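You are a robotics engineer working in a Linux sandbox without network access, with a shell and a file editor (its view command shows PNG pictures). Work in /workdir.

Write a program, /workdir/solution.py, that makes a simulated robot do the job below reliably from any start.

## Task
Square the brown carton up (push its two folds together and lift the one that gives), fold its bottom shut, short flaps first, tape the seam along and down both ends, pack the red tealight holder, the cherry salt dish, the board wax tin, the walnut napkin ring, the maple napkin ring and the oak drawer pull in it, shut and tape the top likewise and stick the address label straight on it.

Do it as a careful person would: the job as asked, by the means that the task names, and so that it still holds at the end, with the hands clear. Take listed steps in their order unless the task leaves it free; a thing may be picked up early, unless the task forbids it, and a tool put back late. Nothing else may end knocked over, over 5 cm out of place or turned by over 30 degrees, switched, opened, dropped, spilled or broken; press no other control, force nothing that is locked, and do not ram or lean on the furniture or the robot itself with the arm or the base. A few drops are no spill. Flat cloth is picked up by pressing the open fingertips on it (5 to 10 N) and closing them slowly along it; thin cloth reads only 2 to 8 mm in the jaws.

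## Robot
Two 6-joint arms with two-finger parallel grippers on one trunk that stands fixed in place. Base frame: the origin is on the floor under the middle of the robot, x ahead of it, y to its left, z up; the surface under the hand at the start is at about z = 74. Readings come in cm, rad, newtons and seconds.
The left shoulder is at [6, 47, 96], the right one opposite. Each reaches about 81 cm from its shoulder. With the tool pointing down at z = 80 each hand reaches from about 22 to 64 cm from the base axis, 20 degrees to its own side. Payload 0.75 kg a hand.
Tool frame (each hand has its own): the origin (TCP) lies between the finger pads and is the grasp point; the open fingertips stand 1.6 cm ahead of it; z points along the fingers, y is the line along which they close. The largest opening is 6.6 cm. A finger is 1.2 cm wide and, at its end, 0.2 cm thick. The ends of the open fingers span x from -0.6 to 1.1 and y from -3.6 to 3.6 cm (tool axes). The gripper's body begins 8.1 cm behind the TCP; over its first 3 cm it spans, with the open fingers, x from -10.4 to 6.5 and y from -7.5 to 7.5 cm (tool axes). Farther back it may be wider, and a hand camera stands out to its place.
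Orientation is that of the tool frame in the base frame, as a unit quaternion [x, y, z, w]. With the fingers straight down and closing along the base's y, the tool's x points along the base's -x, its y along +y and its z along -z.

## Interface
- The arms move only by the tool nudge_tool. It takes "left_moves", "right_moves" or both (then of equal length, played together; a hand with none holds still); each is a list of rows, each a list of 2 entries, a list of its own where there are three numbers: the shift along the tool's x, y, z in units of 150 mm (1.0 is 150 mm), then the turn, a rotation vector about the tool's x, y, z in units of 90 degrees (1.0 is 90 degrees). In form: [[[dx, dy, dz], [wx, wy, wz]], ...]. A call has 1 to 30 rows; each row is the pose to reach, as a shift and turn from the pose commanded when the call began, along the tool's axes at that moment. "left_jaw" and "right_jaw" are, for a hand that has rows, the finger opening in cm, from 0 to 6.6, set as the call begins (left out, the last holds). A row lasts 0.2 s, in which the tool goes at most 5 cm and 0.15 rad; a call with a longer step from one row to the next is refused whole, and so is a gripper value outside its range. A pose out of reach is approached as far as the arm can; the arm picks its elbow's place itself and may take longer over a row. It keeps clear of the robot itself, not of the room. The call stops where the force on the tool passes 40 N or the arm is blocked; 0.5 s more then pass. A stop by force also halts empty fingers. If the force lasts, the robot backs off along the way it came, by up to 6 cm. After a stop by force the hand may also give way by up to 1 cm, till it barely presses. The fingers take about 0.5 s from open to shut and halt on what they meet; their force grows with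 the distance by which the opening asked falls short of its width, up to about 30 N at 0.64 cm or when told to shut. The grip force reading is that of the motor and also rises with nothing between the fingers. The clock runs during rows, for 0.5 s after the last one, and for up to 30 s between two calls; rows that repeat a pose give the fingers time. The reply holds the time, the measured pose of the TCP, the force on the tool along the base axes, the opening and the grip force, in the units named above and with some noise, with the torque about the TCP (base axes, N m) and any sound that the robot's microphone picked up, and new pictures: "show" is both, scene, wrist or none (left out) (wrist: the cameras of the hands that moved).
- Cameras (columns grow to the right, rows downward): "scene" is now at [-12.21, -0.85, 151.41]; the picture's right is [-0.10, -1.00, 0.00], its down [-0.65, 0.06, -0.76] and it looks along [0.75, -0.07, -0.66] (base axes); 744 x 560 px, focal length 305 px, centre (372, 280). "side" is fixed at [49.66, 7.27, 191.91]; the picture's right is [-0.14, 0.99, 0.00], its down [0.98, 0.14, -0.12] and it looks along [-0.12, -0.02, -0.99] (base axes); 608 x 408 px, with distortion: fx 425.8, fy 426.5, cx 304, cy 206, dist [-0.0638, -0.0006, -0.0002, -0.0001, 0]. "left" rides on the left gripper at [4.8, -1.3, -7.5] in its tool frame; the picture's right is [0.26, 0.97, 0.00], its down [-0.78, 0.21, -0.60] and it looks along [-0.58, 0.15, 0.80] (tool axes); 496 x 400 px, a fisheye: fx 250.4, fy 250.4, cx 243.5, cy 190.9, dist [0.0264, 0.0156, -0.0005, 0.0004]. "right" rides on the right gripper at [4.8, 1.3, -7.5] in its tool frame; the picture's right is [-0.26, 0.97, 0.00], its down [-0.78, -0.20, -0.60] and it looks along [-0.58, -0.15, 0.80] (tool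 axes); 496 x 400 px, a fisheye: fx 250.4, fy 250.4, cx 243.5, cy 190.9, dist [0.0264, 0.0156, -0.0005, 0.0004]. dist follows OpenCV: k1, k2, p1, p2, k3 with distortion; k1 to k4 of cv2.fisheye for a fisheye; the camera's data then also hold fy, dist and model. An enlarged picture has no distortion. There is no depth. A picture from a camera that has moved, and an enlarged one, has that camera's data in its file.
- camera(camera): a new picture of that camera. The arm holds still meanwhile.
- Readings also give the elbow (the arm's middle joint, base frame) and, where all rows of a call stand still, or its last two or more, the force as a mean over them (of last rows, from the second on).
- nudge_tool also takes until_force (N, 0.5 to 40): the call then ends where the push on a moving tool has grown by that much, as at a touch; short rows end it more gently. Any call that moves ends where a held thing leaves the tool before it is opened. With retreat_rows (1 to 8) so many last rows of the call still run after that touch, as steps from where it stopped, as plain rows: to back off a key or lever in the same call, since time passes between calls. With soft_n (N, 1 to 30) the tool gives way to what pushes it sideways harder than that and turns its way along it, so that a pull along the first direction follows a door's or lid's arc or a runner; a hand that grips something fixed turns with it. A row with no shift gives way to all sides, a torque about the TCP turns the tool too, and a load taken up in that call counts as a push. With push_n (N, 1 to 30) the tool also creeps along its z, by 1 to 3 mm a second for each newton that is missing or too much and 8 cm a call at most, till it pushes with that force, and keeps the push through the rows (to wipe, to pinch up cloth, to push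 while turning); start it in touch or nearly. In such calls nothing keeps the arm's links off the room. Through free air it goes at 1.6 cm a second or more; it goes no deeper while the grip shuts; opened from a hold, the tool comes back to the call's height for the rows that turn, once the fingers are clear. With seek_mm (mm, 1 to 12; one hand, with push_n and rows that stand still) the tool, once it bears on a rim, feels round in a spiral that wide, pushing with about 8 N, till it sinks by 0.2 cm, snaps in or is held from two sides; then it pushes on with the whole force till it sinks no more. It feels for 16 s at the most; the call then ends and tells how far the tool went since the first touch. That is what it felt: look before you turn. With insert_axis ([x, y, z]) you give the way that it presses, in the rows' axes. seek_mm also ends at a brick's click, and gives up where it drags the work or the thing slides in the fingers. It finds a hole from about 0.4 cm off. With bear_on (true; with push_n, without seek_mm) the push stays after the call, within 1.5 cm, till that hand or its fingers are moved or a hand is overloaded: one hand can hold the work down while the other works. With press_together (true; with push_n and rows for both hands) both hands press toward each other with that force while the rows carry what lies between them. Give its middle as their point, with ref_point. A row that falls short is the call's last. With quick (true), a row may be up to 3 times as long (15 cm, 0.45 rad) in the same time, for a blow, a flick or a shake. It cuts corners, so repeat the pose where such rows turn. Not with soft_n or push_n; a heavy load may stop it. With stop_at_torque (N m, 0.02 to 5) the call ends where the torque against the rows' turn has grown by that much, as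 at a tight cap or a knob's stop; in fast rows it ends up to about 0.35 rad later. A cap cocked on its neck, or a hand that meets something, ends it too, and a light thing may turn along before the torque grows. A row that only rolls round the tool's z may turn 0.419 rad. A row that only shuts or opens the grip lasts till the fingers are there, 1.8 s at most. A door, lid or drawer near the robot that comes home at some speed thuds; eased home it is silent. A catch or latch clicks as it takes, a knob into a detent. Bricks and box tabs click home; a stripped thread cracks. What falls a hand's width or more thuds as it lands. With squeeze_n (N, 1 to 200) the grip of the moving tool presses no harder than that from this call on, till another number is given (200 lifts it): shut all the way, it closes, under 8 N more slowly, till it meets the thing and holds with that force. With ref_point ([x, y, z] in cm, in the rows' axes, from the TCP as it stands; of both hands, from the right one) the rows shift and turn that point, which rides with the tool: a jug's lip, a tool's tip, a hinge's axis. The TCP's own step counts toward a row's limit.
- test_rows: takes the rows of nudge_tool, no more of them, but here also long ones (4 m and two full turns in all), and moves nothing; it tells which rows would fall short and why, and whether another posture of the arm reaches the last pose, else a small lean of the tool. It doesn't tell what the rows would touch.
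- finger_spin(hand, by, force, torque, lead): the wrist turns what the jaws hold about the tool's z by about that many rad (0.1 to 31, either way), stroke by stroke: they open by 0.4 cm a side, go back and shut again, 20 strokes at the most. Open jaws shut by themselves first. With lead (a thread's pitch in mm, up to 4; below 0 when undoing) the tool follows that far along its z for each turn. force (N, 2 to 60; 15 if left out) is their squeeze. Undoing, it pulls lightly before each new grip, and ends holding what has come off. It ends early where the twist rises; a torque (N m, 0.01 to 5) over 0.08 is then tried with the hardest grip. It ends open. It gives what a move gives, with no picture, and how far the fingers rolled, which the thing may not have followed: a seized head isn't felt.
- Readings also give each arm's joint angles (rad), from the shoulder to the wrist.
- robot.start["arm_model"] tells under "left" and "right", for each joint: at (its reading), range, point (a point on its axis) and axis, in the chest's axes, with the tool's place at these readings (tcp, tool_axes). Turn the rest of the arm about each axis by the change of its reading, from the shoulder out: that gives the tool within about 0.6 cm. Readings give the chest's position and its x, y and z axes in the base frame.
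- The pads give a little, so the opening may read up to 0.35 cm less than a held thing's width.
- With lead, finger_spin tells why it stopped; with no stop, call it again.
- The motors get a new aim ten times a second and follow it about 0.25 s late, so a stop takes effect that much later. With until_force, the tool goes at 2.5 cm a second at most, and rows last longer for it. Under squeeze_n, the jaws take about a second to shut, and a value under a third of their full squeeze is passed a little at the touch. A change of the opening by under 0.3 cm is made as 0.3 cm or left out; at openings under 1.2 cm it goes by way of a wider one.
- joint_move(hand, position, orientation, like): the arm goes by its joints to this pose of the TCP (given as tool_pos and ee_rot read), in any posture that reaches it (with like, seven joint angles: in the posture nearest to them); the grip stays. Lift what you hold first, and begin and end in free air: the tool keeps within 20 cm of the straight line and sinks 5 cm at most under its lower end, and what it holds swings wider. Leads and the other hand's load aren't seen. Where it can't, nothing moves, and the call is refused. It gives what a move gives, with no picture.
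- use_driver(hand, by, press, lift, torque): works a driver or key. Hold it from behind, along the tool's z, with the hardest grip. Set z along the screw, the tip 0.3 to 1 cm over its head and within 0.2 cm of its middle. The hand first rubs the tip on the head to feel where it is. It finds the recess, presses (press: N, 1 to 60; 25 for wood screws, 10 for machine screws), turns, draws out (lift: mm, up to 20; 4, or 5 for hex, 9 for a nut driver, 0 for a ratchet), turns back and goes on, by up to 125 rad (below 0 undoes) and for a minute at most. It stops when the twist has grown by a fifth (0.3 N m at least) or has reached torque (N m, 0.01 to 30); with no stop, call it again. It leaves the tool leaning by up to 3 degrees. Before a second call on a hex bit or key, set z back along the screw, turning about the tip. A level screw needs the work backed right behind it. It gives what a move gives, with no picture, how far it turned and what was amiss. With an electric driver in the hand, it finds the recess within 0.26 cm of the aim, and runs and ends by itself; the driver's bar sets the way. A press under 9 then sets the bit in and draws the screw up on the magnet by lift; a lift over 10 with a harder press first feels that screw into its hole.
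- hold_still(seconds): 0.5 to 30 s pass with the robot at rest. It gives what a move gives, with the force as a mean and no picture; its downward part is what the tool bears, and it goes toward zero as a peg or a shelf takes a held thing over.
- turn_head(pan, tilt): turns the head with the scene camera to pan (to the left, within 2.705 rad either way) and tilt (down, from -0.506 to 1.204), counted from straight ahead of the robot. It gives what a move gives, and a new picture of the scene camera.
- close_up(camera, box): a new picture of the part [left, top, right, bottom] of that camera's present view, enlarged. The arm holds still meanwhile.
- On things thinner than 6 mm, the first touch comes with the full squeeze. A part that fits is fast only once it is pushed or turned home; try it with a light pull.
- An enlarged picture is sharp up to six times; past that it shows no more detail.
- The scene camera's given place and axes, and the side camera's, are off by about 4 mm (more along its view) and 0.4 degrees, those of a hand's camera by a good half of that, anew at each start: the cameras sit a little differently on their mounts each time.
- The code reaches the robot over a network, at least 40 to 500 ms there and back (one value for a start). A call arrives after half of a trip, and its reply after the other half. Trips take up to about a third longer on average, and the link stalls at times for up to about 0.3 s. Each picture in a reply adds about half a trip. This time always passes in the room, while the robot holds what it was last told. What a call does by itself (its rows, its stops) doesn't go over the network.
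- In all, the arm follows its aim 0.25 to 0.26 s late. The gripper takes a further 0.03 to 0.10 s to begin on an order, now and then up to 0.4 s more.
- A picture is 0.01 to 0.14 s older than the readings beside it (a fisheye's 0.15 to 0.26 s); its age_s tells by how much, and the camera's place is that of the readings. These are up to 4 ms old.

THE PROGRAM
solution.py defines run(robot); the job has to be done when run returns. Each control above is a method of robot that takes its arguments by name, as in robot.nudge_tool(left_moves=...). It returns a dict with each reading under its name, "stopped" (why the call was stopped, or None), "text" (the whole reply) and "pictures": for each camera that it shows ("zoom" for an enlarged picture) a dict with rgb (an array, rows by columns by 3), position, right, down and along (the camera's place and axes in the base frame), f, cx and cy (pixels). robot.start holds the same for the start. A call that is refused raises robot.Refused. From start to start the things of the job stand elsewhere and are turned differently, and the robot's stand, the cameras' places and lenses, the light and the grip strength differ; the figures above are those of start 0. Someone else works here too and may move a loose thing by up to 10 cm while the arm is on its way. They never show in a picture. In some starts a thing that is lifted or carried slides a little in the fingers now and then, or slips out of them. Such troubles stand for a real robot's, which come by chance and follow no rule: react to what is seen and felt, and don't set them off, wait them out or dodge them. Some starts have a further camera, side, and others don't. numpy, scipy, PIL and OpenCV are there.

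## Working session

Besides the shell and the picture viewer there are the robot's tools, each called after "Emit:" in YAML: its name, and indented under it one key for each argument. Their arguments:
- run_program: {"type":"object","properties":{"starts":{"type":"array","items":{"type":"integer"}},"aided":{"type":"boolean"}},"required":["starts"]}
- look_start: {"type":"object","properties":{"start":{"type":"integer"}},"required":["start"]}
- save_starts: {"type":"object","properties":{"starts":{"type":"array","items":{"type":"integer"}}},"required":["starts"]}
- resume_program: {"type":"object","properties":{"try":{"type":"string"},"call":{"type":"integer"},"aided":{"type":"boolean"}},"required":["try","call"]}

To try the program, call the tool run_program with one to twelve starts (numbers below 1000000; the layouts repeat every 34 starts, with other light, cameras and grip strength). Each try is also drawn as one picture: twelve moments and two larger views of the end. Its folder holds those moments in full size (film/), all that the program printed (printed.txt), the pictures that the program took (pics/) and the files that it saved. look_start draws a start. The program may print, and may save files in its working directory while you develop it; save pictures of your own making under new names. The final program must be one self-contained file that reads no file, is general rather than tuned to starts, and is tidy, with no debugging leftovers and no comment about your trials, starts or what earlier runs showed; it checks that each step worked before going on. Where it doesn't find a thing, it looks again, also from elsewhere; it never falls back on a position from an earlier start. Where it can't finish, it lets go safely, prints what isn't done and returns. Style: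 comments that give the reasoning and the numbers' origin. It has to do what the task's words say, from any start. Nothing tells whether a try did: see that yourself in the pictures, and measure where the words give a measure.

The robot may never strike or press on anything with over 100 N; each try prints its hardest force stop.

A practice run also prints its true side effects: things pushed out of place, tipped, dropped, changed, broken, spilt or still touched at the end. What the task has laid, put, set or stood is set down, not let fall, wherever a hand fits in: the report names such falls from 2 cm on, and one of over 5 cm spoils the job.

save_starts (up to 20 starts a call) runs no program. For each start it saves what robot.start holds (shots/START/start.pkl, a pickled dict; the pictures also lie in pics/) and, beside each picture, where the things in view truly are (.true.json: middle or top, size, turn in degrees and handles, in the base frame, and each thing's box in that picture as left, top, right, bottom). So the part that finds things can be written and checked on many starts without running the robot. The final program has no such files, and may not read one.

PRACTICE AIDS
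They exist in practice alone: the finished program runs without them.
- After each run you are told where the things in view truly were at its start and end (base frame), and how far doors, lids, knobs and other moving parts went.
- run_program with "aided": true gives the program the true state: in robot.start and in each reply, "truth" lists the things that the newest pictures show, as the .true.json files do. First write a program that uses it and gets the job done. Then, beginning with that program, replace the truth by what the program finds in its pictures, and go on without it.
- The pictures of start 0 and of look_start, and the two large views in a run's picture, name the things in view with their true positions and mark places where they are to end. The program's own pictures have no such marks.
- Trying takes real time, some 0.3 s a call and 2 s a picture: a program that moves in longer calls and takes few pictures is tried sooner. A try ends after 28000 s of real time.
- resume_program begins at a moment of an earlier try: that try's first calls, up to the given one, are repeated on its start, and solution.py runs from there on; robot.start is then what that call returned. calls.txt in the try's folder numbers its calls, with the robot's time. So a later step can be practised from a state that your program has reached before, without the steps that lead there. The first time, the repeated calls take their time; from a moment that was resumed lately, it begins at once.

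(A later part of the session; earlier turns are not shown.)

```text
truly, at the end (base frame, cm): brown carton middle [33.9, -7.3, 79.2], turned 150.0 degrees; red tealight holder middle [39.6, 4.2, 76.2], turned 68.0 degrees; brown carton inside top [38.0, -0.2, 74.8], turned 150.0 degrees; cherry salt dish middle [36.1, -4.5, 75.9], turned 26.0 degrees; board wax tin middle [33.2, 6.4, 75.9], turned 11.0 degrees; walnut napkin ring middle [47.1, -1.5, 76.2], turned 49.0 degrees; maple napkin ring middle [43.2, -7.2, 76.2], turned 49.0 degrees; oak drawer pull middle [28.5, 1.2, 76.5], turned 11.0 degrees; address label middle [36.0, -3.8, 84.5], turned 60.0 degrees; order board middle [35.4, 40.5, 74.6], turned 10.0 degrees; red tape gun middle [44.2, -31.1, 76.9], turned -9.0 degrees; label feeder middle [52.5, -47.9, 77.7], turned -87.0 degrees
truly, parts that move: brown carton front bottom flap turns from 90 (shut) to 0 (open) degrees: 0 at the start, -4.1 to 90.3 on the way, 90 at the end; brown carton left bottom flap turns from 90 (shut) to 0 (open) degrees: 0 at the start, 0 to 146 on the way, 89.7 at the end; brown carton back bottom flap turns from 90 (shut) to 0 (open) degrees: 0 at the start, -6.5 to 90.3 on the way, 90 at the end; brown carton left wall turns from 90 (shut) to 0 (open) degrees: 2 at the start, 2 to 135 on the way, 89.3 at the end; brown carton back wall turns from 90 (shut) to 0 (open) degrees: 178 at the start, 45 to 178 on the way, 90.7 at the end; brown carton left top flap turns from 90 (shut) to 0 (open) degrees: 0 at the start, 0 to 138.8 on the way, 89.9 at the end; brown carton front top flap turns from 90 (shut) to 0 (open) degrees: 0 at the start, -85.5 to 90.3 on the way, 90.2 at the end; brown carton right bottom flap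 turns from 90 (shut) to 0 (open) degrees: -0 at the start, -0 to 154.1 on the way, 89.8 at the end
Trouble with packing the red tealight holder: stopped in row 4 (left hand): the force on the tool passed its limit at 48 N (the readings are from after the stop); the commanded pose is now the measured one.
The carton is packed, taped and labelled.

start 8: the program ran to its end; ended at 889 s after 407 calls; force stops 0; side effects: none; picture: runs/091_start8/film.png
truly, at the start (base frame, cm): brown carton middle [49.3, 10.0, 74.2], turned -88.0 degrees; red tealight holder middle [44.8, 30.5, 76.9], turned 137.0 degrees; brown carton inside top [44.9, 9.8, 82.3], turned -88.0 degrees; cherry salt dish middle [50.1, 49.3, 76.7], turned 137.0 degrees; board wax tin middle [38.3, 36.5, 76.3], turned 137.0 degrees; walnut napkin ring middle [56.6, 43.3, 76.7], turned 137.0 degrees; maple napkin ring middle [44.2, 42.9, 76.7], turned 137.0 degrees; oak drawer pull middle [50.7, 36.9, 76.9], turned 137.0 degrees; address label middle [60.2, -42.4, 81.5], turned -100.0 degrees; brown carton back bottom flap middle [40.8, -6.3, 75.1], turned to 0.0 degrees (shut 90.0, open 0.0); brown carton back wall middle [49.9, -6.0, 75.1], turned to 178.0 degrees (shut 90.0, open 0.0); brown carton front bottom flap middle [40.2, 9.6, 74.2], turned to 0.0 degrees (shut 90.0, open 0.0); brown carton left bottom flap middle [40.5, 12.7, 74.8], turned to 0.0 degrees (shut 90.0, open 0.0); brown carton left wall middle [49.2, 13.0, 74.8], turned to 2.0 degrees (shut 90.0, open 0.0); red tape gun middle [48.1, -23.5, 76.9], turned 2.0 degrees; brown carton back top flap middle [59.0, -5.7, 75.1], turned to 0.0 degrees (shut 90.0, open 0.0)
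truly, at the end (base frame, cm): brown carton middle [34.0, -7.2, 79.2], turned 151.0 degrees; red tealight holder middle [39.6, 4.2, 76.2], turned 157.0 degrees; brown carton inside top [38.1, -0.1, 74.8], turned 151.0 degrees; cherry salt dish middle [36.9, -4.3, 76.0], turned 141.0 degrees; board wax tin middle [33.4, 6.3, 75.9], turned 148.0 degrees; walnut napkin ring middle [47.3, -1.2, 76.2], turned 135.0 degrees; maple napkin ring middle [43.9, -7.2, 76.2], turned 144.0 degrees; oak drawer pull middle [28.5, 1.3, 76.5], turned 142.0 degrees; address label middle [35.9, -3.5, 84.6], turned 60.0 degrees; order board middle [47.5, 39.9, 74.6], turned 137.0 degrees; red tape gun middle [48.4, -23.3, 76.9], turned 2.0 degrees
truly, parts that move: brown carton back bottom flap turns from 90 (shut) to 0 (open) degrees: 0 at the start, -6.2 to 90.4 on the way, 90 at the end; brown carton back wall turns from 90 (shut) to 0 (open) degrees: 178 at the start, 45 to 178 on the way, 90.7 at the end; brown carton front bottom flap turns from 90 (shut) to 0 (open) degrees: 0 at the start, -4.7 to 90.3 on the way, 90 at the end; brown carton left bottom flap turns from 90 (shut) to 0 (open) degrees: 0 at the start, 0 to 149.6 on the way, 89.7 at the end; brown carton left wall turns from 90 (shut) to 0 (open) degrees: 2 at the start, 2 to 135 on the way, 89.3 at the end; brown carton back top flap turns from 90 (shut) to 0 (open) degrees: 0 at the start, -86 to 90.3 on the way, 90.2 at the end; brown carton left top flap turns from 90 (shut) to 0 (open) degrees: 0 at the start, 0 to 140.7 on the way, 89.9 at the end; brown carton front top flap turns from 90 (shut) to 0 (open) degrees: 0 at the start, -86.9 to 90.3 on the way, 90.2 at the end
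The carton is packed, taped and labelled.

start 11: the program ran to its end; ended at 1104 s after 466 calls; force stops 0; side effects: none; picture: runs/091_start11/film.png
truly, at the start (base frame, cm): brown carton middle [47.0, 6.0, 74.2], turned -89.0 degrees; red tealight holder middle [49.2, 26.8, 76.9], turned 123.0 degrees; brown carton inside top [42.5, 5.9, 82.3], turned -89.0 degrees; cherry salt dish middle [59.0, 43.6, 76.7], turned 123.0 degrees; board wax tin middle [44.4, 34.1, 76.3], turned 123.0 degrees; walnut napkin ring middle [63.8, 36.3, 76.7], turned 123.0 degrees; maple napkin ring middle [51.7, 38.9, 76.7], turned 123.0 degrees; oak drawer pull middle [56.5, 31.5, 76.9], turned 123.0 degrees; address label middle [43.1, -50.2, 81.5], turned -58.0 degrees; brown carton front bottom flap middle [37.9, 5.8, 74.2], turned to 0.0 degrees (shut 90.0, open 0.0); brown carton left bottom flap middle [38.2, 8.9, 74.8], turned to 0.0 degrees (shut 90.0, open 0.0); brown carton back bottom flap middle [38.1, -10.1, 75.1], turned to 0.0 degrees (shut 90.0, open 0.0); brown carton left wall middle [47.0, 9.0, 74.8], turned to 2.0 degrees (shut 90.0, open 0.0); brown carton back wall middle [47.2, -10.0, 75.1], turned to 178.0 degrees (shut 90.0, open 0.0); order board middle [54.1, 35.2, 74.6], turned 123.0 degrees; brown carton left top flap middle [55.7, 9.1, 74.8], turned to 0.0 degrees (shut 90.0, open 0.0)
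truly, at the end (base frame, cm): brown carton middle [33.2, -7.3, 79.2], turned 150.0 degrees; red tealight holder middle [38.7, 3.8, 76.2], turned 151.0 degrees; brown carton inside top [37.3, -0.2, 74.8], turned 150.0 degrees; cherry salt dish middle [36.1, -4.1, 76.0], turned 110.0 degrees; board wax tin middle [32.8, 6.1, 75.9], turned 122.0 degrees; walnut napkin ring middle [46.5, -1.5, 76.2], turned 137.0 degrees; maple napkin ring middle [43.1, -7.5, 76.2], turned 122.0 degrees; oak drawer pull middle [27.9, 1.3, 76.5], turned -178.0 degrees; address label middle [35.0, -3.7, 84.5], turned 63.0 degrees; label feeder middle [45.9, -48.5, 77.7], turned -58.0 degrees; red tape gun middle [41.2, -27.3, 76.9], turned -8.0 degrees; order board middle [54.1, 35.2, 74.6], turned 123.0 degrees
truly, parts that move: brown carton front bottom flap turns from 90 (shut) to 0 (open) degrees: 0 at the start, -4.1 to 90.3 on the way, 90 at the end; brown carton left bottom flap turns from 90 (shut) to 0 (open) degrees: 0 at the start, 0 to 149.9 on the way, 89.7 at the end; brown carton back bottom flap turns from 90 (shut) to 0 (open) degrees: 0 at the start, -6.8 to 90.4 on the way, 90 at the end; brown carton left wall turns from 90 (shut) to 0 (open) degrees: 2 at the start, 2 to 135 on the way, 89.5 at the end; brown carton back wall turns from 90 (shut) to 0 (open) degrees: 178 at the start, 45 to 178 on the way, 90.5 at the end; brown carton left top flap turns from 90 (shut) to 0 (open) degrees: 0 at the start, 0 to 140.5 on the way, 89.9 at the end; brown carton front top flap turns from 90 (shut) to 0 (open) degrees: 0 at the start, -85.6 to 90.4 on the way, 90.2 at the end; brown carton right bottom flap turns from 90 (shut) to 0 (open) degrees: -0 at the start,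 -0 to 157.5 on the way, 89.7 at the end
Trouble with shutting and taping its top: the tape gun doesn't sit right in the fingers.
The carton is packed, taped and labelled.

start 14: the program ran to its end; ended at 955 s after 443 calls; force stops 0; side effects: none; picture: runs/091_start14/film.png
truly, at the start (base frame, cm): brown carton middle [42.0, 11.0, 74.2], turned -90.0 degrees; red tealight holder middle [38.1, 33.2, 76.9], turned 108.0 degrees; brown carton inside top [37.5, 11.0, 82.3], turned -90.0 degrees; cherry salt dish middle [51.9, 47.0, 76.7], turned 108.0 degrees; board wax tin middle [35.4, 41.6, 76.3], turned 108.0 degrees; walnut napkin ring middle [54.6, 38.6, 76.7], turned 108.0 degrees; maple napkin ring middle [43.6, 44.3, 76.7], turned 108.0 degrees; oak drawer pull middle [46.4, 35.9, 76.9], turned 108.0 degrees; address label middle [49.7, -41.0, 81.5], turned -90.0 degrees; brown carton front bottom flap middle [32.9, 11.0, 74.2], turned to 0.0 degrees (shut 90.0, open 0.0); brown carton back bottom flap middle [32.9, -5.0, 75.1], turned to 0.0 degrees (shut 90.0, open 0.0); brown carton left bottom flap middle [33.3, 14.0, 74.8], turned to 0.0 degrees (shut 90.0, open 0.0); brown carton back wall middle [42.0, -5.0, 75.1], turned to 178.0 degrees (shut 90.0, open 0.0); brown carton left wall middle [42.0, 14.0, 74.8], turned to 2.0 degrees (shut 90.0, open 0.0); brown carton front top flap middle [51.1, 11.0, 74.2], turned to 0.0 degrees (shut 90.0, open 0.0); brown carton left top flap middle [50.7, 14.0, 74.8], turned to 0.0 degrees (shut 90.0, open 0.0)
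truly, at the end (base frame, cm): brown carton middle [32.1, -6.8, 79.2], turned 147.0 degrees; red tealight holder middle [37.6, 4.0, 76.2], turned 147.0 degrees; brown carton inside top [36.5, 0.0, 74.8], turned 147.0 degrees; cherry salt dish middle [35.1, -4.4, 76.0], turned 104.0 degrees; board wax tin middle [32.2, 6.8, 75.9], turned 104.0 degrees; walnut napkin ring middle [45.6, -1.7, 76.2], turned 98.0 degrees; maple napkin ring middle [42.0, -7.4, 76.2], turned 104.0 degrees; oak drawer pull middle [27.1, 2.0, 76.5], turned 101.0 degrees; address label middle [34.3, -3.4, 84.5], turned 58.0 degrees; order board middle [45.0, 40.1, 74.6], turned 108.0 degrees; red tape gun middle [42.9, -26.9, 76.9], turned 0.0 degrees; label feeder middle [53.0, -41.0, 77.7], turned -90.0 degrees; brown carton right top flap middle [30.5, 3.9, 83.9], turned to 90.0 degrees (shut 90.0, open 0.0)
truly, parts that move: brown carton front bottom flap turns from 90 (shut) to 0 (open) degrees: 0 at the start, -3.5 to 90.3 on the way, 90 at the end; brown carton back bottom flap turns from 90 (shut) to 0 (open) degrees: 0 at the start, -5.4 to 90.4 on the way, 90 at the end; brown carton left bottom flap turns from 90 (shut) to 0 (open) degrees: 0 at the start, 0 to 152.9 on the way, 89.7 at the end; brown carton back wall turns from 90 (shut) to 0 (open) degrees: 178 at the start, 45 to 178 on the way, 90.3 at the end; brown carton left wall turns from 90 (shut) to 0 (open) degrees: 2 at the start, 2 to 135 on the way, 89.7 at the end; brown carton front top flap turns from 90 (shut) to 0 (open) degrees: 0 at the start, -85.1 to 90.3 on the way, 90.2 at the end; brown carton left top flap turns from 90 (shut) to 0 (open) degrees: 0 at the start, 0 to 140.9 on the way, 90 at the end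; brown carton back top flap turns from 90 (shut) to 0 (open) degrees: 0 at the start, -85.1 to 90.3 on the way, 90.2 at the end
Trouble with packing the board wax tin: stopped in row 5 (left hand): the held thing left the tool; the commanded pose is now the measured one.
The carton is packed, taped and labelled.

start 19: the program ran to its end; ended at 1023 s after 471 calls; force stops 0; side effects: none; picture: runs/091_start19/film.png
truly, at the start (base frame, cm): brown carton middle [46.8, 0.1, 74.2], turned -106.0 degrees; red tealight holder middle [59.8, 25.3, 76.9], turned -178.0 degrees; brown carton inside top [42.6, 1.4, 82.3], turned -106.0 degrees; cherry salt dish middle [50.4, 42.3, 76.7], turned -178.0 degrees; board wax tin middle [51.0, 25.0, 76.3], turned -178.0 degrees; walnut napkin ring middle [59.2, 42.6, 76.7], turned -178.0 degrees; maple napkin ring middle [50.7, 33.6, 76.7], turned -178.0 degrees; oak drawer pull middle [59.5, 34.0, 76.9], turned -178.0 degrees; address label middle [48.1, -55.6, 81.5], turned -80.0 degrees; order board middle [55.1, 33.8, 74.6], turned -178.0 degrees; brown carton back bottom flap middle [33.5, -12.6, 75.1], turned to 0.0 degrees (shut 90.0, open 0.0); brown carton front bottom flap middle [38.1, 2.7, 74.2], turned to 0.0 degrees (shut 90.0, open 0.0); brown carton left bottom flap middle [39.3, 5.5, 74.8], turned to 0.0 degrees (shut 90.0, open 0.0); brown carton back wall middle [42.3, -15.2, 75.1], turned to 178.0 degrees (shut 90.0, open 0.0); brown carton left wall middle [47.7, 3.0, 74.8], turned to 2.0 degrees (shut 90.0, open 0.0); brown carton left top flap middle [56.1, 0.5, 74.8], turned to 0.0 degrees (shut 90.0, open 0.0)
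truly, at the end (base frame, cm): brown carton middle [32.3, -8.0, 79.2], turned 151.0 degrees; red tealight holder middle [38.1, 3.8, 76.2], turned 156.0 degrees; brown carton inside top [36.2, -0.8, 74.8], turned 151.0 degrees; cherry salt dish middle [35.5, -4.9, 76.0], turned -177.0 degrees; board wax tin middle [31.9, 5.9, 75.9], turned -176.0 degrees; walnut napkin ring middle [45.6, -2.1, 76.2], turned -167.0 degrees; maple napkin ring middle [42.2, -8.2, 76.2], turned -161.0 degrees; oak drawer pull middle [26.9, 0.7, 76.5], turned -117.0 degrees; address label middle [34.0, -4.5, 84.5], turned 64.0 degrees; red tape gun middle [49.4, -38.0, 76.9], turned -5.0 degrees; label feeder middle [51.4, -55.0, 77.7], turned -80.0 degrees; order board middle [55.1, 33.8, 74.6], turned -178.0 degrees
truly, parts that move: brown carton back bottom flap turns from 90 (shut) to 0 (open) degrees: 0 at the start, -6.8 to 90.5 on the way, 90 at the end; brown carton front bottom flap turns from 90 (shut) to 0 (open) degrees: 0 at the start, -3.9 to 90.5 on the way, 90 at the end; brown carton left bottom flap turns from 90 (shut) to 0 (open) degrees: 0 at the start, 0 to 149.5 on the way, 89.7 at the end; brown carton back wall turns from 90 (shut) to 0 (open) degrees: 178 at the start, 45 to 178 on the way, 89.5 at the end; brown carton left wall turns from 90 (shut) to 0 (open) degrees: 2 at the start, 2 to 135 on the way, 90.5 at the end; brown carton left top flap turns from 90 (shut) to 0 (open) degrees: 0 at the start, 0 to 141 on the way, 89.9 at the end; brown carton front top flap turns from 90 (shut) to 0 (open) degrees: 0 at the start, -88.2 to 90.3 on the way, 90.2 at the end; brown carton right bottom flap turns from 90 (shut) to 0 (open) degrees: -0 at the start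, -0 to 158.4 on the way, 89.7 at the end
Trouble with shutting and taping its top: tape is missing on the near end.
The carton is packed, taped and labelled.

start 25: the program ran to its end; ended at 971 s after 450 calls; force stops 0; side effects: none; picture: runs/091_start25/film.png
truly, at the start (base frame, cm): red tealight holder middle [55.4, 25.1, 76.9], turned 166.0 degrees; brown carton inside top [41.2, 6.9, 82.3], turned -121.0 degrees; cherry salt dish middle [51.0, 44.1, 76.7], turned 166.0 degrees; board wax tin middle [46.8, 27.2, 76.3], turned 166.0 degrees; walnut napkin ring middle [59.6, 42.0, 76.7], turned 166.0 degrees; maple napkin ring middle [48.9, 35.7, 76.7], turned 166.0 degrees; oak drawer pull middle [57.5, 33.5, 76.9], turned 166.0 degrees; address label middle [49.2, -51.0, 81.5], turned -74.0 degrees; brown carton back bottom flap middle [28.9, -4.3, 75.1], turned to 0.0 degrees (shut 90.0, open 0.0); brown carton back wall middle [36.7, -9.1, 75.1], turned to 178.0 degrees (shut 90.0, open 0.0); brown carton front bottom flap middle [37.2, 9.3, 74.2], turned to 0.0 degrees (shut 90.0, open 0.0); brown carton left bottom flap middle [39.1, 11.7, 74.8], turned to 0.0 degrees (shut 90.0, open 0.0); brown carton left wall middle [46.6, 7.2, 74.8], turned to 2.0 degrees (shut 90.0, open 0.0); brown carton back top flap middle [44.5, -13.8, 75.1], turned to 0.0 degrees (shut 90.0, open 0.0); order board middle [53.2, 34.6, 74.6], turned 166.0 degrees; brown carton front top flap middle [52.9, -0.2, 74.2], turned to 0.0 degrees (shut 90.0, open 0.0)
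truly, at the end (base frame, cm): brown carton middle [33.1, -5.9, 79.2], turned 149.0 degrees; red tealight holder middle [39.2, 5.3, 76.2], turned 148.0 degrees; brown carton inside top [37.4, 1.0, 74.8], turned 149.0 degrees; cherry salt dish middle [36.3, -2.9, 76.0], turned 164.0 degrees; board wax tin middle [32.9, 7.7, 75.9], turned 164.0 degrees; walnut napkin ring middle [46.6, -0.3, 76.2], turned 163.0 degrees; maple napkin ring middle [43.0, -6.3, 76.2], turned 175.0 degrees; oak drawer pull middle [27.9, 2.8, 76.5], turned -130.0 degrees; address label middle [35.3, -2.4, 84.5], turned 60.0 degrees; red tape gun middle [44.8, -28.5, 76.9], turned -15.0 degrees; label feeder middle [52.4, -50.1, 77.7], turned -74.0 degrees; order board middle [53.2, 34.6, 74.6], turned 166.0 degrees
truly, parts that move: brown carton back bottom flap turns from 90 (shut) to 0 (open) degrees: 0 at the start, -5.1 to 90.4 on the way, 90 at the end; brown carton back wall turns from 90 (shut) to 0 (open) degrees: 178 at the start, 45 to 178 on the way, 90.5 at the end; brown carton front bottom flap turns from 90 (shut) to 0 (open) degrees: 0 at the start, -4.2 to 90.3 on the way, 90 at the end; brown carton left bottom flap turns from 90 (shut) to 0 (open) degrees: 0 at the start, 0 to 148.3 on the way, 89.7 at the end; brown carton left wall turns from 90 (shut) to 0 (open) degrees: 2 at the start, 2 to 135 on the way, 89.5 at the end; brown carton back top flap turns from 90 (shut) to 0 (open) degrees: 0 at the start, -87.1 to 90.4 on the way, 90.2 at the end; brown carton front top flap turns from 90 (shut) to 0 (open) degrees: 0 at the start, -86.7 to 90.4 on the way, 90.2 at the end; brown carton left top flap turns from 90 (shut) to 0 (open) degrees: 0 at the start, 0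 to 140.5 on the way, 90 at the end
The tape gun has left the fingers before it was laid down.
Trouble with shutting and taping its top: stopped in row 21 (right hand): the held thing left the tool; the commanded pose is now the measured one.
The carton is packed, taped and labelled.

start 27: the program ran to its end; ended at 951 s after 406 calls; force stops 0; side effects: none; picture: runs/091_start27/film.png
truly, at the start (base frame, cm): brown carton middle [37.0, 18.4, 74.2], turned -89.0 degrees; red tealight holder middle [51.9, 47.2, 76.9], turned -100.0 degrees; brown carton inside top [32.6, 18.3, 82.3], turned -89.0 degrees; cherry salt dish middle [33.2, 41.6, 76.7], turned -100.0 degrees; board wax tin middle [50.4, 38.6, 76.3], turned -100.0 degrees; walnut napkin ring middle [34.8, 50.3, 76.7], turned -100.0 degrees; maple napkin ring middle [41.8, 40.1, 76.7], turned -100.0 degrees; oak drawer pull middle [43.4, 48.7, 76.9], turned -100.0 degrees; address label middle [49.7, -41.0, 81.5], turned -90.0 degrees; brown carton back bottom flap middle [28.3, 2.2, 75.1], turned to 0.0 degrees (shut 90.0, open 0.0); brown carton back wall middle [37.4, 2.4, 75.1], turned to 178.0 degrees (shut 90.0, open 0.0); brown carton back top flap middle [46.5, 2.6, 75.1], turned to 0.0 degrees (shut 90.0, open 0.0); brown carton front bottom flap middle [27.9, 18.2, 74.2], turned to 0.0 degrees (shut 90.0, open 0.0); brown carton left bottom flap middle [28.2, 21.2, 74.8], turned to 0.0 degrees (shut 90.0, open 0.0); brown carton left wall middle [37.0, 21.4, 74.8], turned to 2.0 degrees (shut 90.0, open 0.0); brown carton front top flap middle [46.2, 18.6, 74.2], turned to 0.0 degrees (shut 90.0, open 0.0)
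truly, at the end (base frame, cm): brown carton middle [33.3, -6.8, 79.2], turned 151.0 degrees; red tealight holder middle [39.4, 5.3, 76.0], turned -118.0 degrees; brown carton inside top [37.2, 0.4, 74.8], turned 151.0 degrees; cherry salt dish middle [36.5, -2.9, 76.0], turned -81.0 degrees; board wax tin middle [32.7, 6.6, 75.9], turned -100.0 degrees; walnut napkin ring middle [46.6, -0.4, 76.2], turned -90.0 degrees; maple napkin ring middle [43.3, -6.6, 76.2], turned -71.0 degrees; oak drawer pull middle [27.7, 1.6, 76.5], turned -99.0 degrees; address label middle [35.2, -3.3, 84.5], turned 62.0 degrees; order board middle [42.6, 44.4, 74.6], turned -100.0 degrees; label feeder middle [53.0, -41.0, 77.7], turned -90.0 degrees; red tape gun middle [44.8, -25.0, 76.9], turned 0.0 degrees
truly, parts that move: brown carton back bottom flap turns from 90 (shut) to 0 (open) degrees: 0 at the start, -5.3 to 90.4 on the way, 90 at the end; brown carton back wall turns from 90 (shut) to 0 (open) degrees: 178 at the start, 45 to 178 on the way, 90.3 at the end; brown carton back top flap turns from 90 (shut) to 0 (open) degrees: 0 at the start, -85.6 to 90.3 on the way, 90.2 at the end; brown carton front bottom flap turns from 90 (shut) to 0 (open) degrees: 0 at the start, -3.2 to 90.3 on the way, 90 at the end; brown carton left bottom flap turns from 90 (shut) to 0 (open) degrees: 0 at the start, 0 to 149.6 on the way, 89.7 at the end; brown carton left wall turns from 90 (shut) to 0 (open) degrees: 2 at the start, 2 to 135 on the way, 89.7 at the end; brown carton front top flap turns from 90 (shut) to 0 (open) degrees: 0 at the start, -86.3 to 90.3 on the way, 90.2 at the end; brown carton left top flap turns from 90 (shut) to 0 (open) degrees: 0 at the start, 0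 to 140.5 on the way, 90 at the end
The carton is packed, taped and labelled.

start 30: the program ran to its end; ended at 486 s after 235 calls; force stops 0; side effects: order gun on the floor; picture: runs/091_start30/film.png
truly, at the start (base frame, cm): brown carton middle [48.2, 3.4, 74.2], turned -97.0 degrees; red tealight holder middle [65.7, 28.9, 76.9], turned -152.0 degrees; brown carton inside top [43.8, 3.9, 82.3], turned -97.0 degrees; cherry salt dish middle [49.8, 40.3, 76.7], turned -152.0 degrees; board wax tin middle [57.9, 24.9, 76.3], turned -152.0 degrees; walnut napkin ring middle [57.6, 44.3, 76.7], turned -152.0 degrees; maple napkin ring middle [53.9, 32.6, 76.7], turned -152.0 degrees; oak drawer pull middle [61.6, 36.6, 76.9], turned -152.0 degrees; address label middle [63.9, -50.0, 81.5], turned -99.0 degrees; brown carton back bottom flap middle [37.2, -11.3, 75.1], turned to 0.0 degrees (shut 90.0, open 0.0); brown carton back wall middle [46.2, -12.5, 75.1], turned to 178.0 degrees (shut 90.0, open 0.0); brown carton front bottom flap middle [39.2, 4.5, 74.2], turned to 0.0 degrees (shut 90.0, open 0.0); brown carton left bottom flap middle [39.9, 7.5, 74.8], turned to 0.0 degrees (shut 90.0, open 0.0); order board middle [57.8, 34.6, 74.6], turned -152.0 degrees; brown carton left wall middle [48.6, 6.4, 74.8], turned to 2.0 degrees (shut 90.0, open 0.0); brown carton back top flap middle [55.3, -13.6, 75.1], turned to 0.0 degrees (shut 90.0, open 0.0)
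truly, at the end (base frame, cm): brown carton middle [50.6, -12.7, 87.1], turned -7.0 degrees; red tealight holder middle [65.7, 28.9, 76.9], turned -152.0 degrees; brown carton inside top [51.7, -4.6, 91.6], turned -7.0 degrees; cherry salt dish middle [49.8, 40.3, 76.7], turned -152.0 degrees; board wax tin middle [57.9, 24.9, 76.3], turned -152.0 degrees; walnut napkin ring middle [57.6, 44.3, 76.7], turned -152.0 degrees; maple napkin ring middle [53.9, 32.6, 76.7], turned -152.0 degrees; oak drawer pull middle [61.6, 36.6, 76.9], turned -152.0 degrees; address label middle [63.9, -50.0, 81.5], turned -99.0 degrees
truly, parts that move: brown carton back bottom flap turns from 90 (shut) to 0 (open) degrees: 0 at the start, -6.7 to 90.3 on the way, 90.2 at the end; brown carton back wall turns from 90 (shut) to 0 (open) degrees: 178 at the start, 45 to 178 on the way, 91.6 at the end; brown carton front bottom flap turns from 90 (shut) to 0 (open) degrees: 0 at the start, 0 to 90.3 on the way, 90.3 at the end; brown carton left bottom flap turns from 90 (shut) to 0 (open) degrees: 0 at the start, 0 to 148.7 on the way, 90 at the end; brown carton left wall turns from 90 (shut) to 0 (open) degrees: 2 at the start, 2 to 135 on the way, 88.4 at the end; brown carton back top flap turns from 90 (shut) to 0 (open) degrees: 0 at the start, -0.1 to 0.2 on the way, -0.1 at the end; brown carton left top flap turns from 90 (shut) to 0 (open) degrees: 0 at the start, 0 to 0.2 on the way, 0.1 at the end; brown carton front top flap turns from 90 (shut) to 0 (open) degrees: 0 at the start, 0 to 1.3 on the way, 0.9 at the end
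The tape gun has left the fingers before it was laid down.
Trouble with shutting and taping its bottom: stopped in row 5 (right hand): the arm was blocked; the commanded pose is now the measured one.
Trouble with shutting and taping its bottom: the fallen tape gun can't be seen.
Trouble with shutting and taping its bottom: the fallen tape gun can't be seen.
Trouble with shutting and taping its bottom: the fallen tape gun can't be seen.
Not done: shutting and taping its bottom; turning it over; moving it within reach; opening its top; packing the red tealight holder; packing the cherry salt dish; packing the board wax tin; packing the walnut napkin ring; packing the maple napkin ring; packing the oak drawer pull; shutting and taping its top; putting the tape gun back; sticking the label on.

start 2: the program ran to its end; ended at 947 s after 430 calls; force stops 0; side effects: none; picture: runs/091_start2/film.png
truly, at the start (base frame, cm): brown carton middle [47.5, 6.7, 74.2], turned -99.0 degrees; red tealight holder middle [54.6, 38.9, 76.9], turned -88.0 degrees; brown carton inside top [43.1, 7.4, 82.3], turned -99.0 degrees; cherry salt dish middle [37.6, 29.3, 76.7], turned -88.0 degrees; board wax tin middle [55.0, 30.1, 76.3], turned -88.0 degrees; walnut napkin ring middle [37.2, 38.1, 76.7], turned -88.0 degrees; maple napkin ring middle [46.3, 29.7, 76.7], turned -88.0 degrees; oak drawer pull middle [45.9, 38.5, 76.9], turned -88.0 degrees; address label middle [56.0, -47.8, 81.5], turned -126.0 degrees; brown carton back bottom flap middle [36.1, -7.7, 75.1], turned to 0.0 degrees (shut 90.0, open 0.0); brown carton back wall middle [45.1, -9.1, 75.1], turned to 178.0 degrees (shut 90.0, open 0.0); order board middle [46.1, 34.1, 74.6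], turned -88.0 degrees; brown carton front bottom flap middle [38.4, 8.1, 74.2], turned to 0.0 degrees (shut 90.0, open 0.0); brown carton left bottom flap middle [39.3, 11.0, 74.8], turned to 0.0 degrees (shut 90.0, open 0.0); brown carton back top flap middle [54.1, -10.5, 75.1], turned to 0.0 degrees (shut 90.0, open 0.0); brown carton left wall middle [47.9, 9.7, 74.8], turned to 2.0 degrees (shut 90.0, open 0.0)
truly, at the end (base frame, cm): brown carton middle [32.6, -7.2, 79.2], turned 148.0 degrees; red tealight holder middle [38.3, 3.4, 76.2], turned -119.0 degrees; brown carton inside top [36.9, -0.2, 74.8], turned 148.0 degrees; cherry salt dish middle [35.5, -4.5, 76.0], turned -91.0 degrees; board wax tin middle [32.7, 6.7, 75.9], turned -48.0 degrees; walnut napkin ring middle [46.2, -1.8, 76.2], turned -77.0 degrees; maple napkin ring middle [42.6, -7.6, 76.2], turned -74.0 degrees; oak drawer pull middle [27.6, 1.7, 76.5], turned -95.0 degrees; address label middle [35.0, -3.6, 84.5], turned 57.0 degrees; red tape gun middle [43.3, -28.2, 76.9], turned -7.0 degrees; order board middle [46.1, 34.1, 74.6], turned -88.0 degrees; label feeder middle [58.7, -49.7, 77.7], turned -126.0 degrees
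truly, parts that move: brown carton back bottom flap turns from 90 (shut) to 0 (open) degrees: 0 at the start, -7 to 90.4 on the way, 90 at the end; brown carton back wall turns from 90 (shut) to 0 (open) degrees: 178 at the start, 45 to 178 on the way, 90.2 at the end; brown carton front bottom flap turns from 90 (shut) to 0 (open) degrees: 0 at the start, -6.9 to 90.3 on the way, 90 at the end; brown carton left bottom flap turns from 90 (shut) to 0 (open) degrees: 0 at the start, 0 to 149.9 on the way, 89.7 at the end; brown carton back top flap turns from 90 (shut) to 0 (open) degrees: 0 at the start, -87.7 to 90.3 on the way, 90.2 at the end; brown carton left wall turns from 90 (shut) to 0 (open) degrees: 2 at the start, 2 to 135 on the way, 89.8 at the end; brown carton left top flap turns from 90 (shut) to 0 (open) degrees: 0 at the start, 0 to 141.1 on the way, 89.9 at the end; brown carton front top flap turns from 90 (shut) to 0 (open) degrees: 0 at the start, -87 to 90.3 on the way, 90.2 at the end
The carton is packed, taped and labelled.
```

```bash
cd /workdir; sed -n '/== stand/,$p' runs/091_start30/log.txt | grep -v "short\|long \|flap " | cut -c1-210 | head -40
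```

```text
== stand at call 94
  spot tape gun 3.0 [ 54.6 -33.5 356.2] 0.88
  gun [ 54.6 -33.5 356.2] [ 0  2 -8]
  spot tape gun 3.0 [ 54.6 -33.4  -3.5] 0.77
  [100] gun gripped: r lag -0.1,0.0,-0.0 w 2.17 | C 40.3,-0.1,13.1 y-36 t90 w86
  [103] gun slid [ 54.6 -31.5 348.2] [50.8, -31.9, 76.9]: r lag -0.0,-0.0,0.1 w 4.97 | C 40.7,-0.4,13.1 y-36 t90 w86
  [105] seen 40.7,-0.3,-36.1,86.9 [ 2 -1 -1 -1] fit 0.72 | C 40.3,-0.1,13.1 y-36 t90 w86 b l0 rnan f0 b0
  [119] seen 40.8,-0.1,-39.1,86.9 [ 2 88 -1 88] fit 0.53 | C 40.8,-0.1,13.1 y-39 t90 w88 b l94 r95 f0 b0
  [128] above: b l88 r88 f52 b51 | lag 0.1,0.1,0.1 -0.2,-0.0,-0.1 C 40.6,-0.1,13.1 y-40 t90 w88
  [129] held: b l90 r90 f90 b90 | lag 0.1,0.0,0.1 -0.2,-0.0,-0.1 C 40.7,0.1,13.1 y-40 t90 w88
  [129] held: l lag 0.1,0.0,0.1 w 6.49 | C 40.7,0.1,13.1 y-40 t90 w88
  [130] seen 40.7,0.1,-40.3,90.0 [90 90 90 90] fit 0.54 | C 40.7,0.1,13.1 y-40 t90 w88 b l90 r90 f90 b90
  spot tape gun 3.0 [ 54.7 -31.7 347.5] 0.65
  [136] gun gripped: r lag -0.0,0.0,0.1 w 2.17 | C 40.7,0.1,13.1 y-40 t90 w88
  [137] stands: roller 42.2,-15.0,-13.6 rigid 43.0,-15.9,-13.3 p50 lean 10 lag 0.0,0.0,0.1 w 2.17 M 0.13 H -2.9,-0.1,-2.6  f90 b90 C 40.7,0.1,13.1 y-40 
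  [138] beside: roller 17.9,-16.6,-13.9 rigid 18.7,-17.5,-13.5 p49 lean 4 lag -0.1,-0.1,-0.3 w 2.17 M 0.34 H -2.9,-0.0,-2.6  f90 b90 C 40.7,0.1,13.1 y-40 
  gun in hand [-0.5  2.8  0.4  0.1] 0.80
  [141] (14.1, -5, 94, 0, 0): roller 13.8,-0.0,-4.9 rigid 13.8,-0.1,-5.2 p95 lean 2 lag -0.1,0.1,-0.3 w 2.17 M 0.01 H -2.9,-0.1,-2.6  f90 b90 C 40.7,0.1,13.1 y-40 
  [142] (12.6, -5, 105, 0, 0): roller 12.6,0.1,-4.7 rigid 12.6,0.1,-4.9 p105 lean 2 lag 0.0,-0.0,-0.0 w 2.17 M -0.18 H -2.9,-0.0,-2.6  f90 b90 C 40.7,0.1,13.1 y-40 
  [143] (12.6, -5, 105, 6, 0): roller 12.7,0.6,-4.5 rigid 10.8,0.6,-3.7 p107 lean 2 lag 0.3,-0.6,-0.1 w 2.29 M -1.11 H -2.8,0.4,-2.5 rip f90 b90 C 40.7,0.1,13.1 y-40 
  [144] (12.6, -3, 105, 6, 0): roller 12.8,0.7,-2.8 rigid 10.6,0.8,-1.7 p106 lean 2 lag 0.3,-0.6,-0.3 w 2.32 M -0.94 H -2.8,0.5,-2.4 rip f90 b90 C 40.7,0.1,13.1 y-40 
  [145] (12.6, -0.8, 105, 6, 0): roller 12.7,0.8,-0.7 rigid 10.5,1.0,0.5 p106 lean 2 lag 0.3,-0.5,-0.2 w 2.32 M -1.03 H -2.8,0.5,-2.4 rip f90 b90 C 40.7,0.1,13.2 y-40 
  [146] (8.3, 2.6, 90, 0, 0): roller 8.6,0.5,2.2 rigid 8.2,0.3,2.3 p89 lean 2 lag 0.1,-0.1,-0.4 w 2.17 M 0.12 H -2.7,0.1,-2.5  f90 b90 C 40.7,0.1,13.1 y-40 
  [147] (8.3, 1.35, 90, 0, 8): roller 8.6,0.0,1.4 rigid 8.4,0.1,1.4 p89 lean 2 lag -0.1,-0.2,0.0 w 2.17 M 0.27 H -2.7,0.0,-2.5 rip f90 b90 C 40.7,0.1,13.1 y-40 
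  [148] (6.5, 1.35, 88, 0, 8): roller 7.4,0.0,1.4 rigid 7.2,0.0,1.4 p87 lean 2 lag 0.2,-0.5,0.0 w 2.17 M 0.14 H -2.7,0.0,-2.4  f90 b90 C 40.7,0.1,13.1 y-40 
  [152] (1.5, 1.35, 83, 0, 8): roller 2.4,0.0,1.4 rigid 2.1,0.1,1.4 p81 lean 1 lag 0.3,-0.3,-0.0 w 2.17 M 0.07 H -2.7,0.0,-2.5 rip,rip f90 b90 C 40.7,0.1,13.1 y-40 
  [153] (-4, 1.35, 77, 0, 8): roller -3.2,0.3,1.4 rigid -3.2,0.3,1.3 p76 lean 2 lag 0.4,-0.3,-0.1 w 2.17 M -0.03 H -2.7,0.0,-2.6 rip,rip f90 b90 C 40.7,0.1,13.1 y-40 
  [154] (-9.8, 1.35, 72, 0, 8): roller -9.1,0.2,1.4 rigid -9.2,0.2,1.3 p71 lean 2 lag 0.4,-0.2,-0.1 w 2.17 M -0.03 H -2.7,-0.0,-2.5 rip,rip f90 b90 C 40.7,0.1,13.1 y-40 
  [155] (-14, 2.3, 55, 0, 0): roller -13.6,0.3,2.8 rigid -13.7,0.3,2.7 p55 lean 2 lag 0.2,-0.2,0.2 w 2.17 M 0.37 H -2.6,-0.1,-2.5  f90 b90 C 40.7,0.1,13.1 y-40 
  [156] (-12.6, -1.45, 38, 0, 0): roller -12.8,0.2,-4.5 rigid -12.7,0.0,-4.4 p37 lean 1 lag -0.1,0.5,-3.4 w 2.17 M 0.47 H -2.7,-0.1,-2.6  f90 b90 C 40.7,0.1,13.1 y-40 
  [157] (-12.6, -1.45, 38, -6, 0): roller -12.6,0.6,-1.4 rigid -11.4,1.1,-0.1 p33 lean -4 lag -0.5,0.3,-1.4 w 2.27 M 0.92 H -2.8,-0.4,-2.5 snap,rip f90 b90 C 41.3,-0.4,13.1 y-35 
  [158] (-12.6, -5.4, 38, -6, 0): roller -12.8,2.2,-3.4 rigid -11.5,2.8,-2.2 p32 lean -11 lag -0.0,-0.0,-0.0 w 2.27 M 0.79 H -2.8,-0.5,-2.5  f90 b90 C 42.7,-0.8,13.1 y-27 
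  [161] stopped: stopped in row 5 (right hand): the arm was blocked; the commanded pose is now the measured one
  [162] stopped: stopped in row 6 (right hand): the arm was blocked; the commanded pose is now the measured one
  [163] stopped: stopped in row 7 (right hand): the arm was blocked; the commanded pose is now the measured one
  [164] stopped: stopped in row 6 (right hand): the arm was blocked; the commanded pose is now the measured one
RETRY gun slipped 164
  [166] stopped: stopped in row 15 (right hand): the force on the tool changed by as much as was asked (hand on the robot's body); the commanded pose now lies on the row's line,
RETRY [180] stopped in row 5 (right hand): the arm was blocked; the commanded pose is now the measured one ['g', 'seal', 'run', 'lay_strip', 'roll']
[180] x | l tip=24.8,44.1,102.4 e=-0.2,0.1,-0.0 F=-1,0,0 w=0.0 | r tip=25.0,-43.9,102.4 e=0.0,0.1,0.0 F=2,1,1 w=6.6
```

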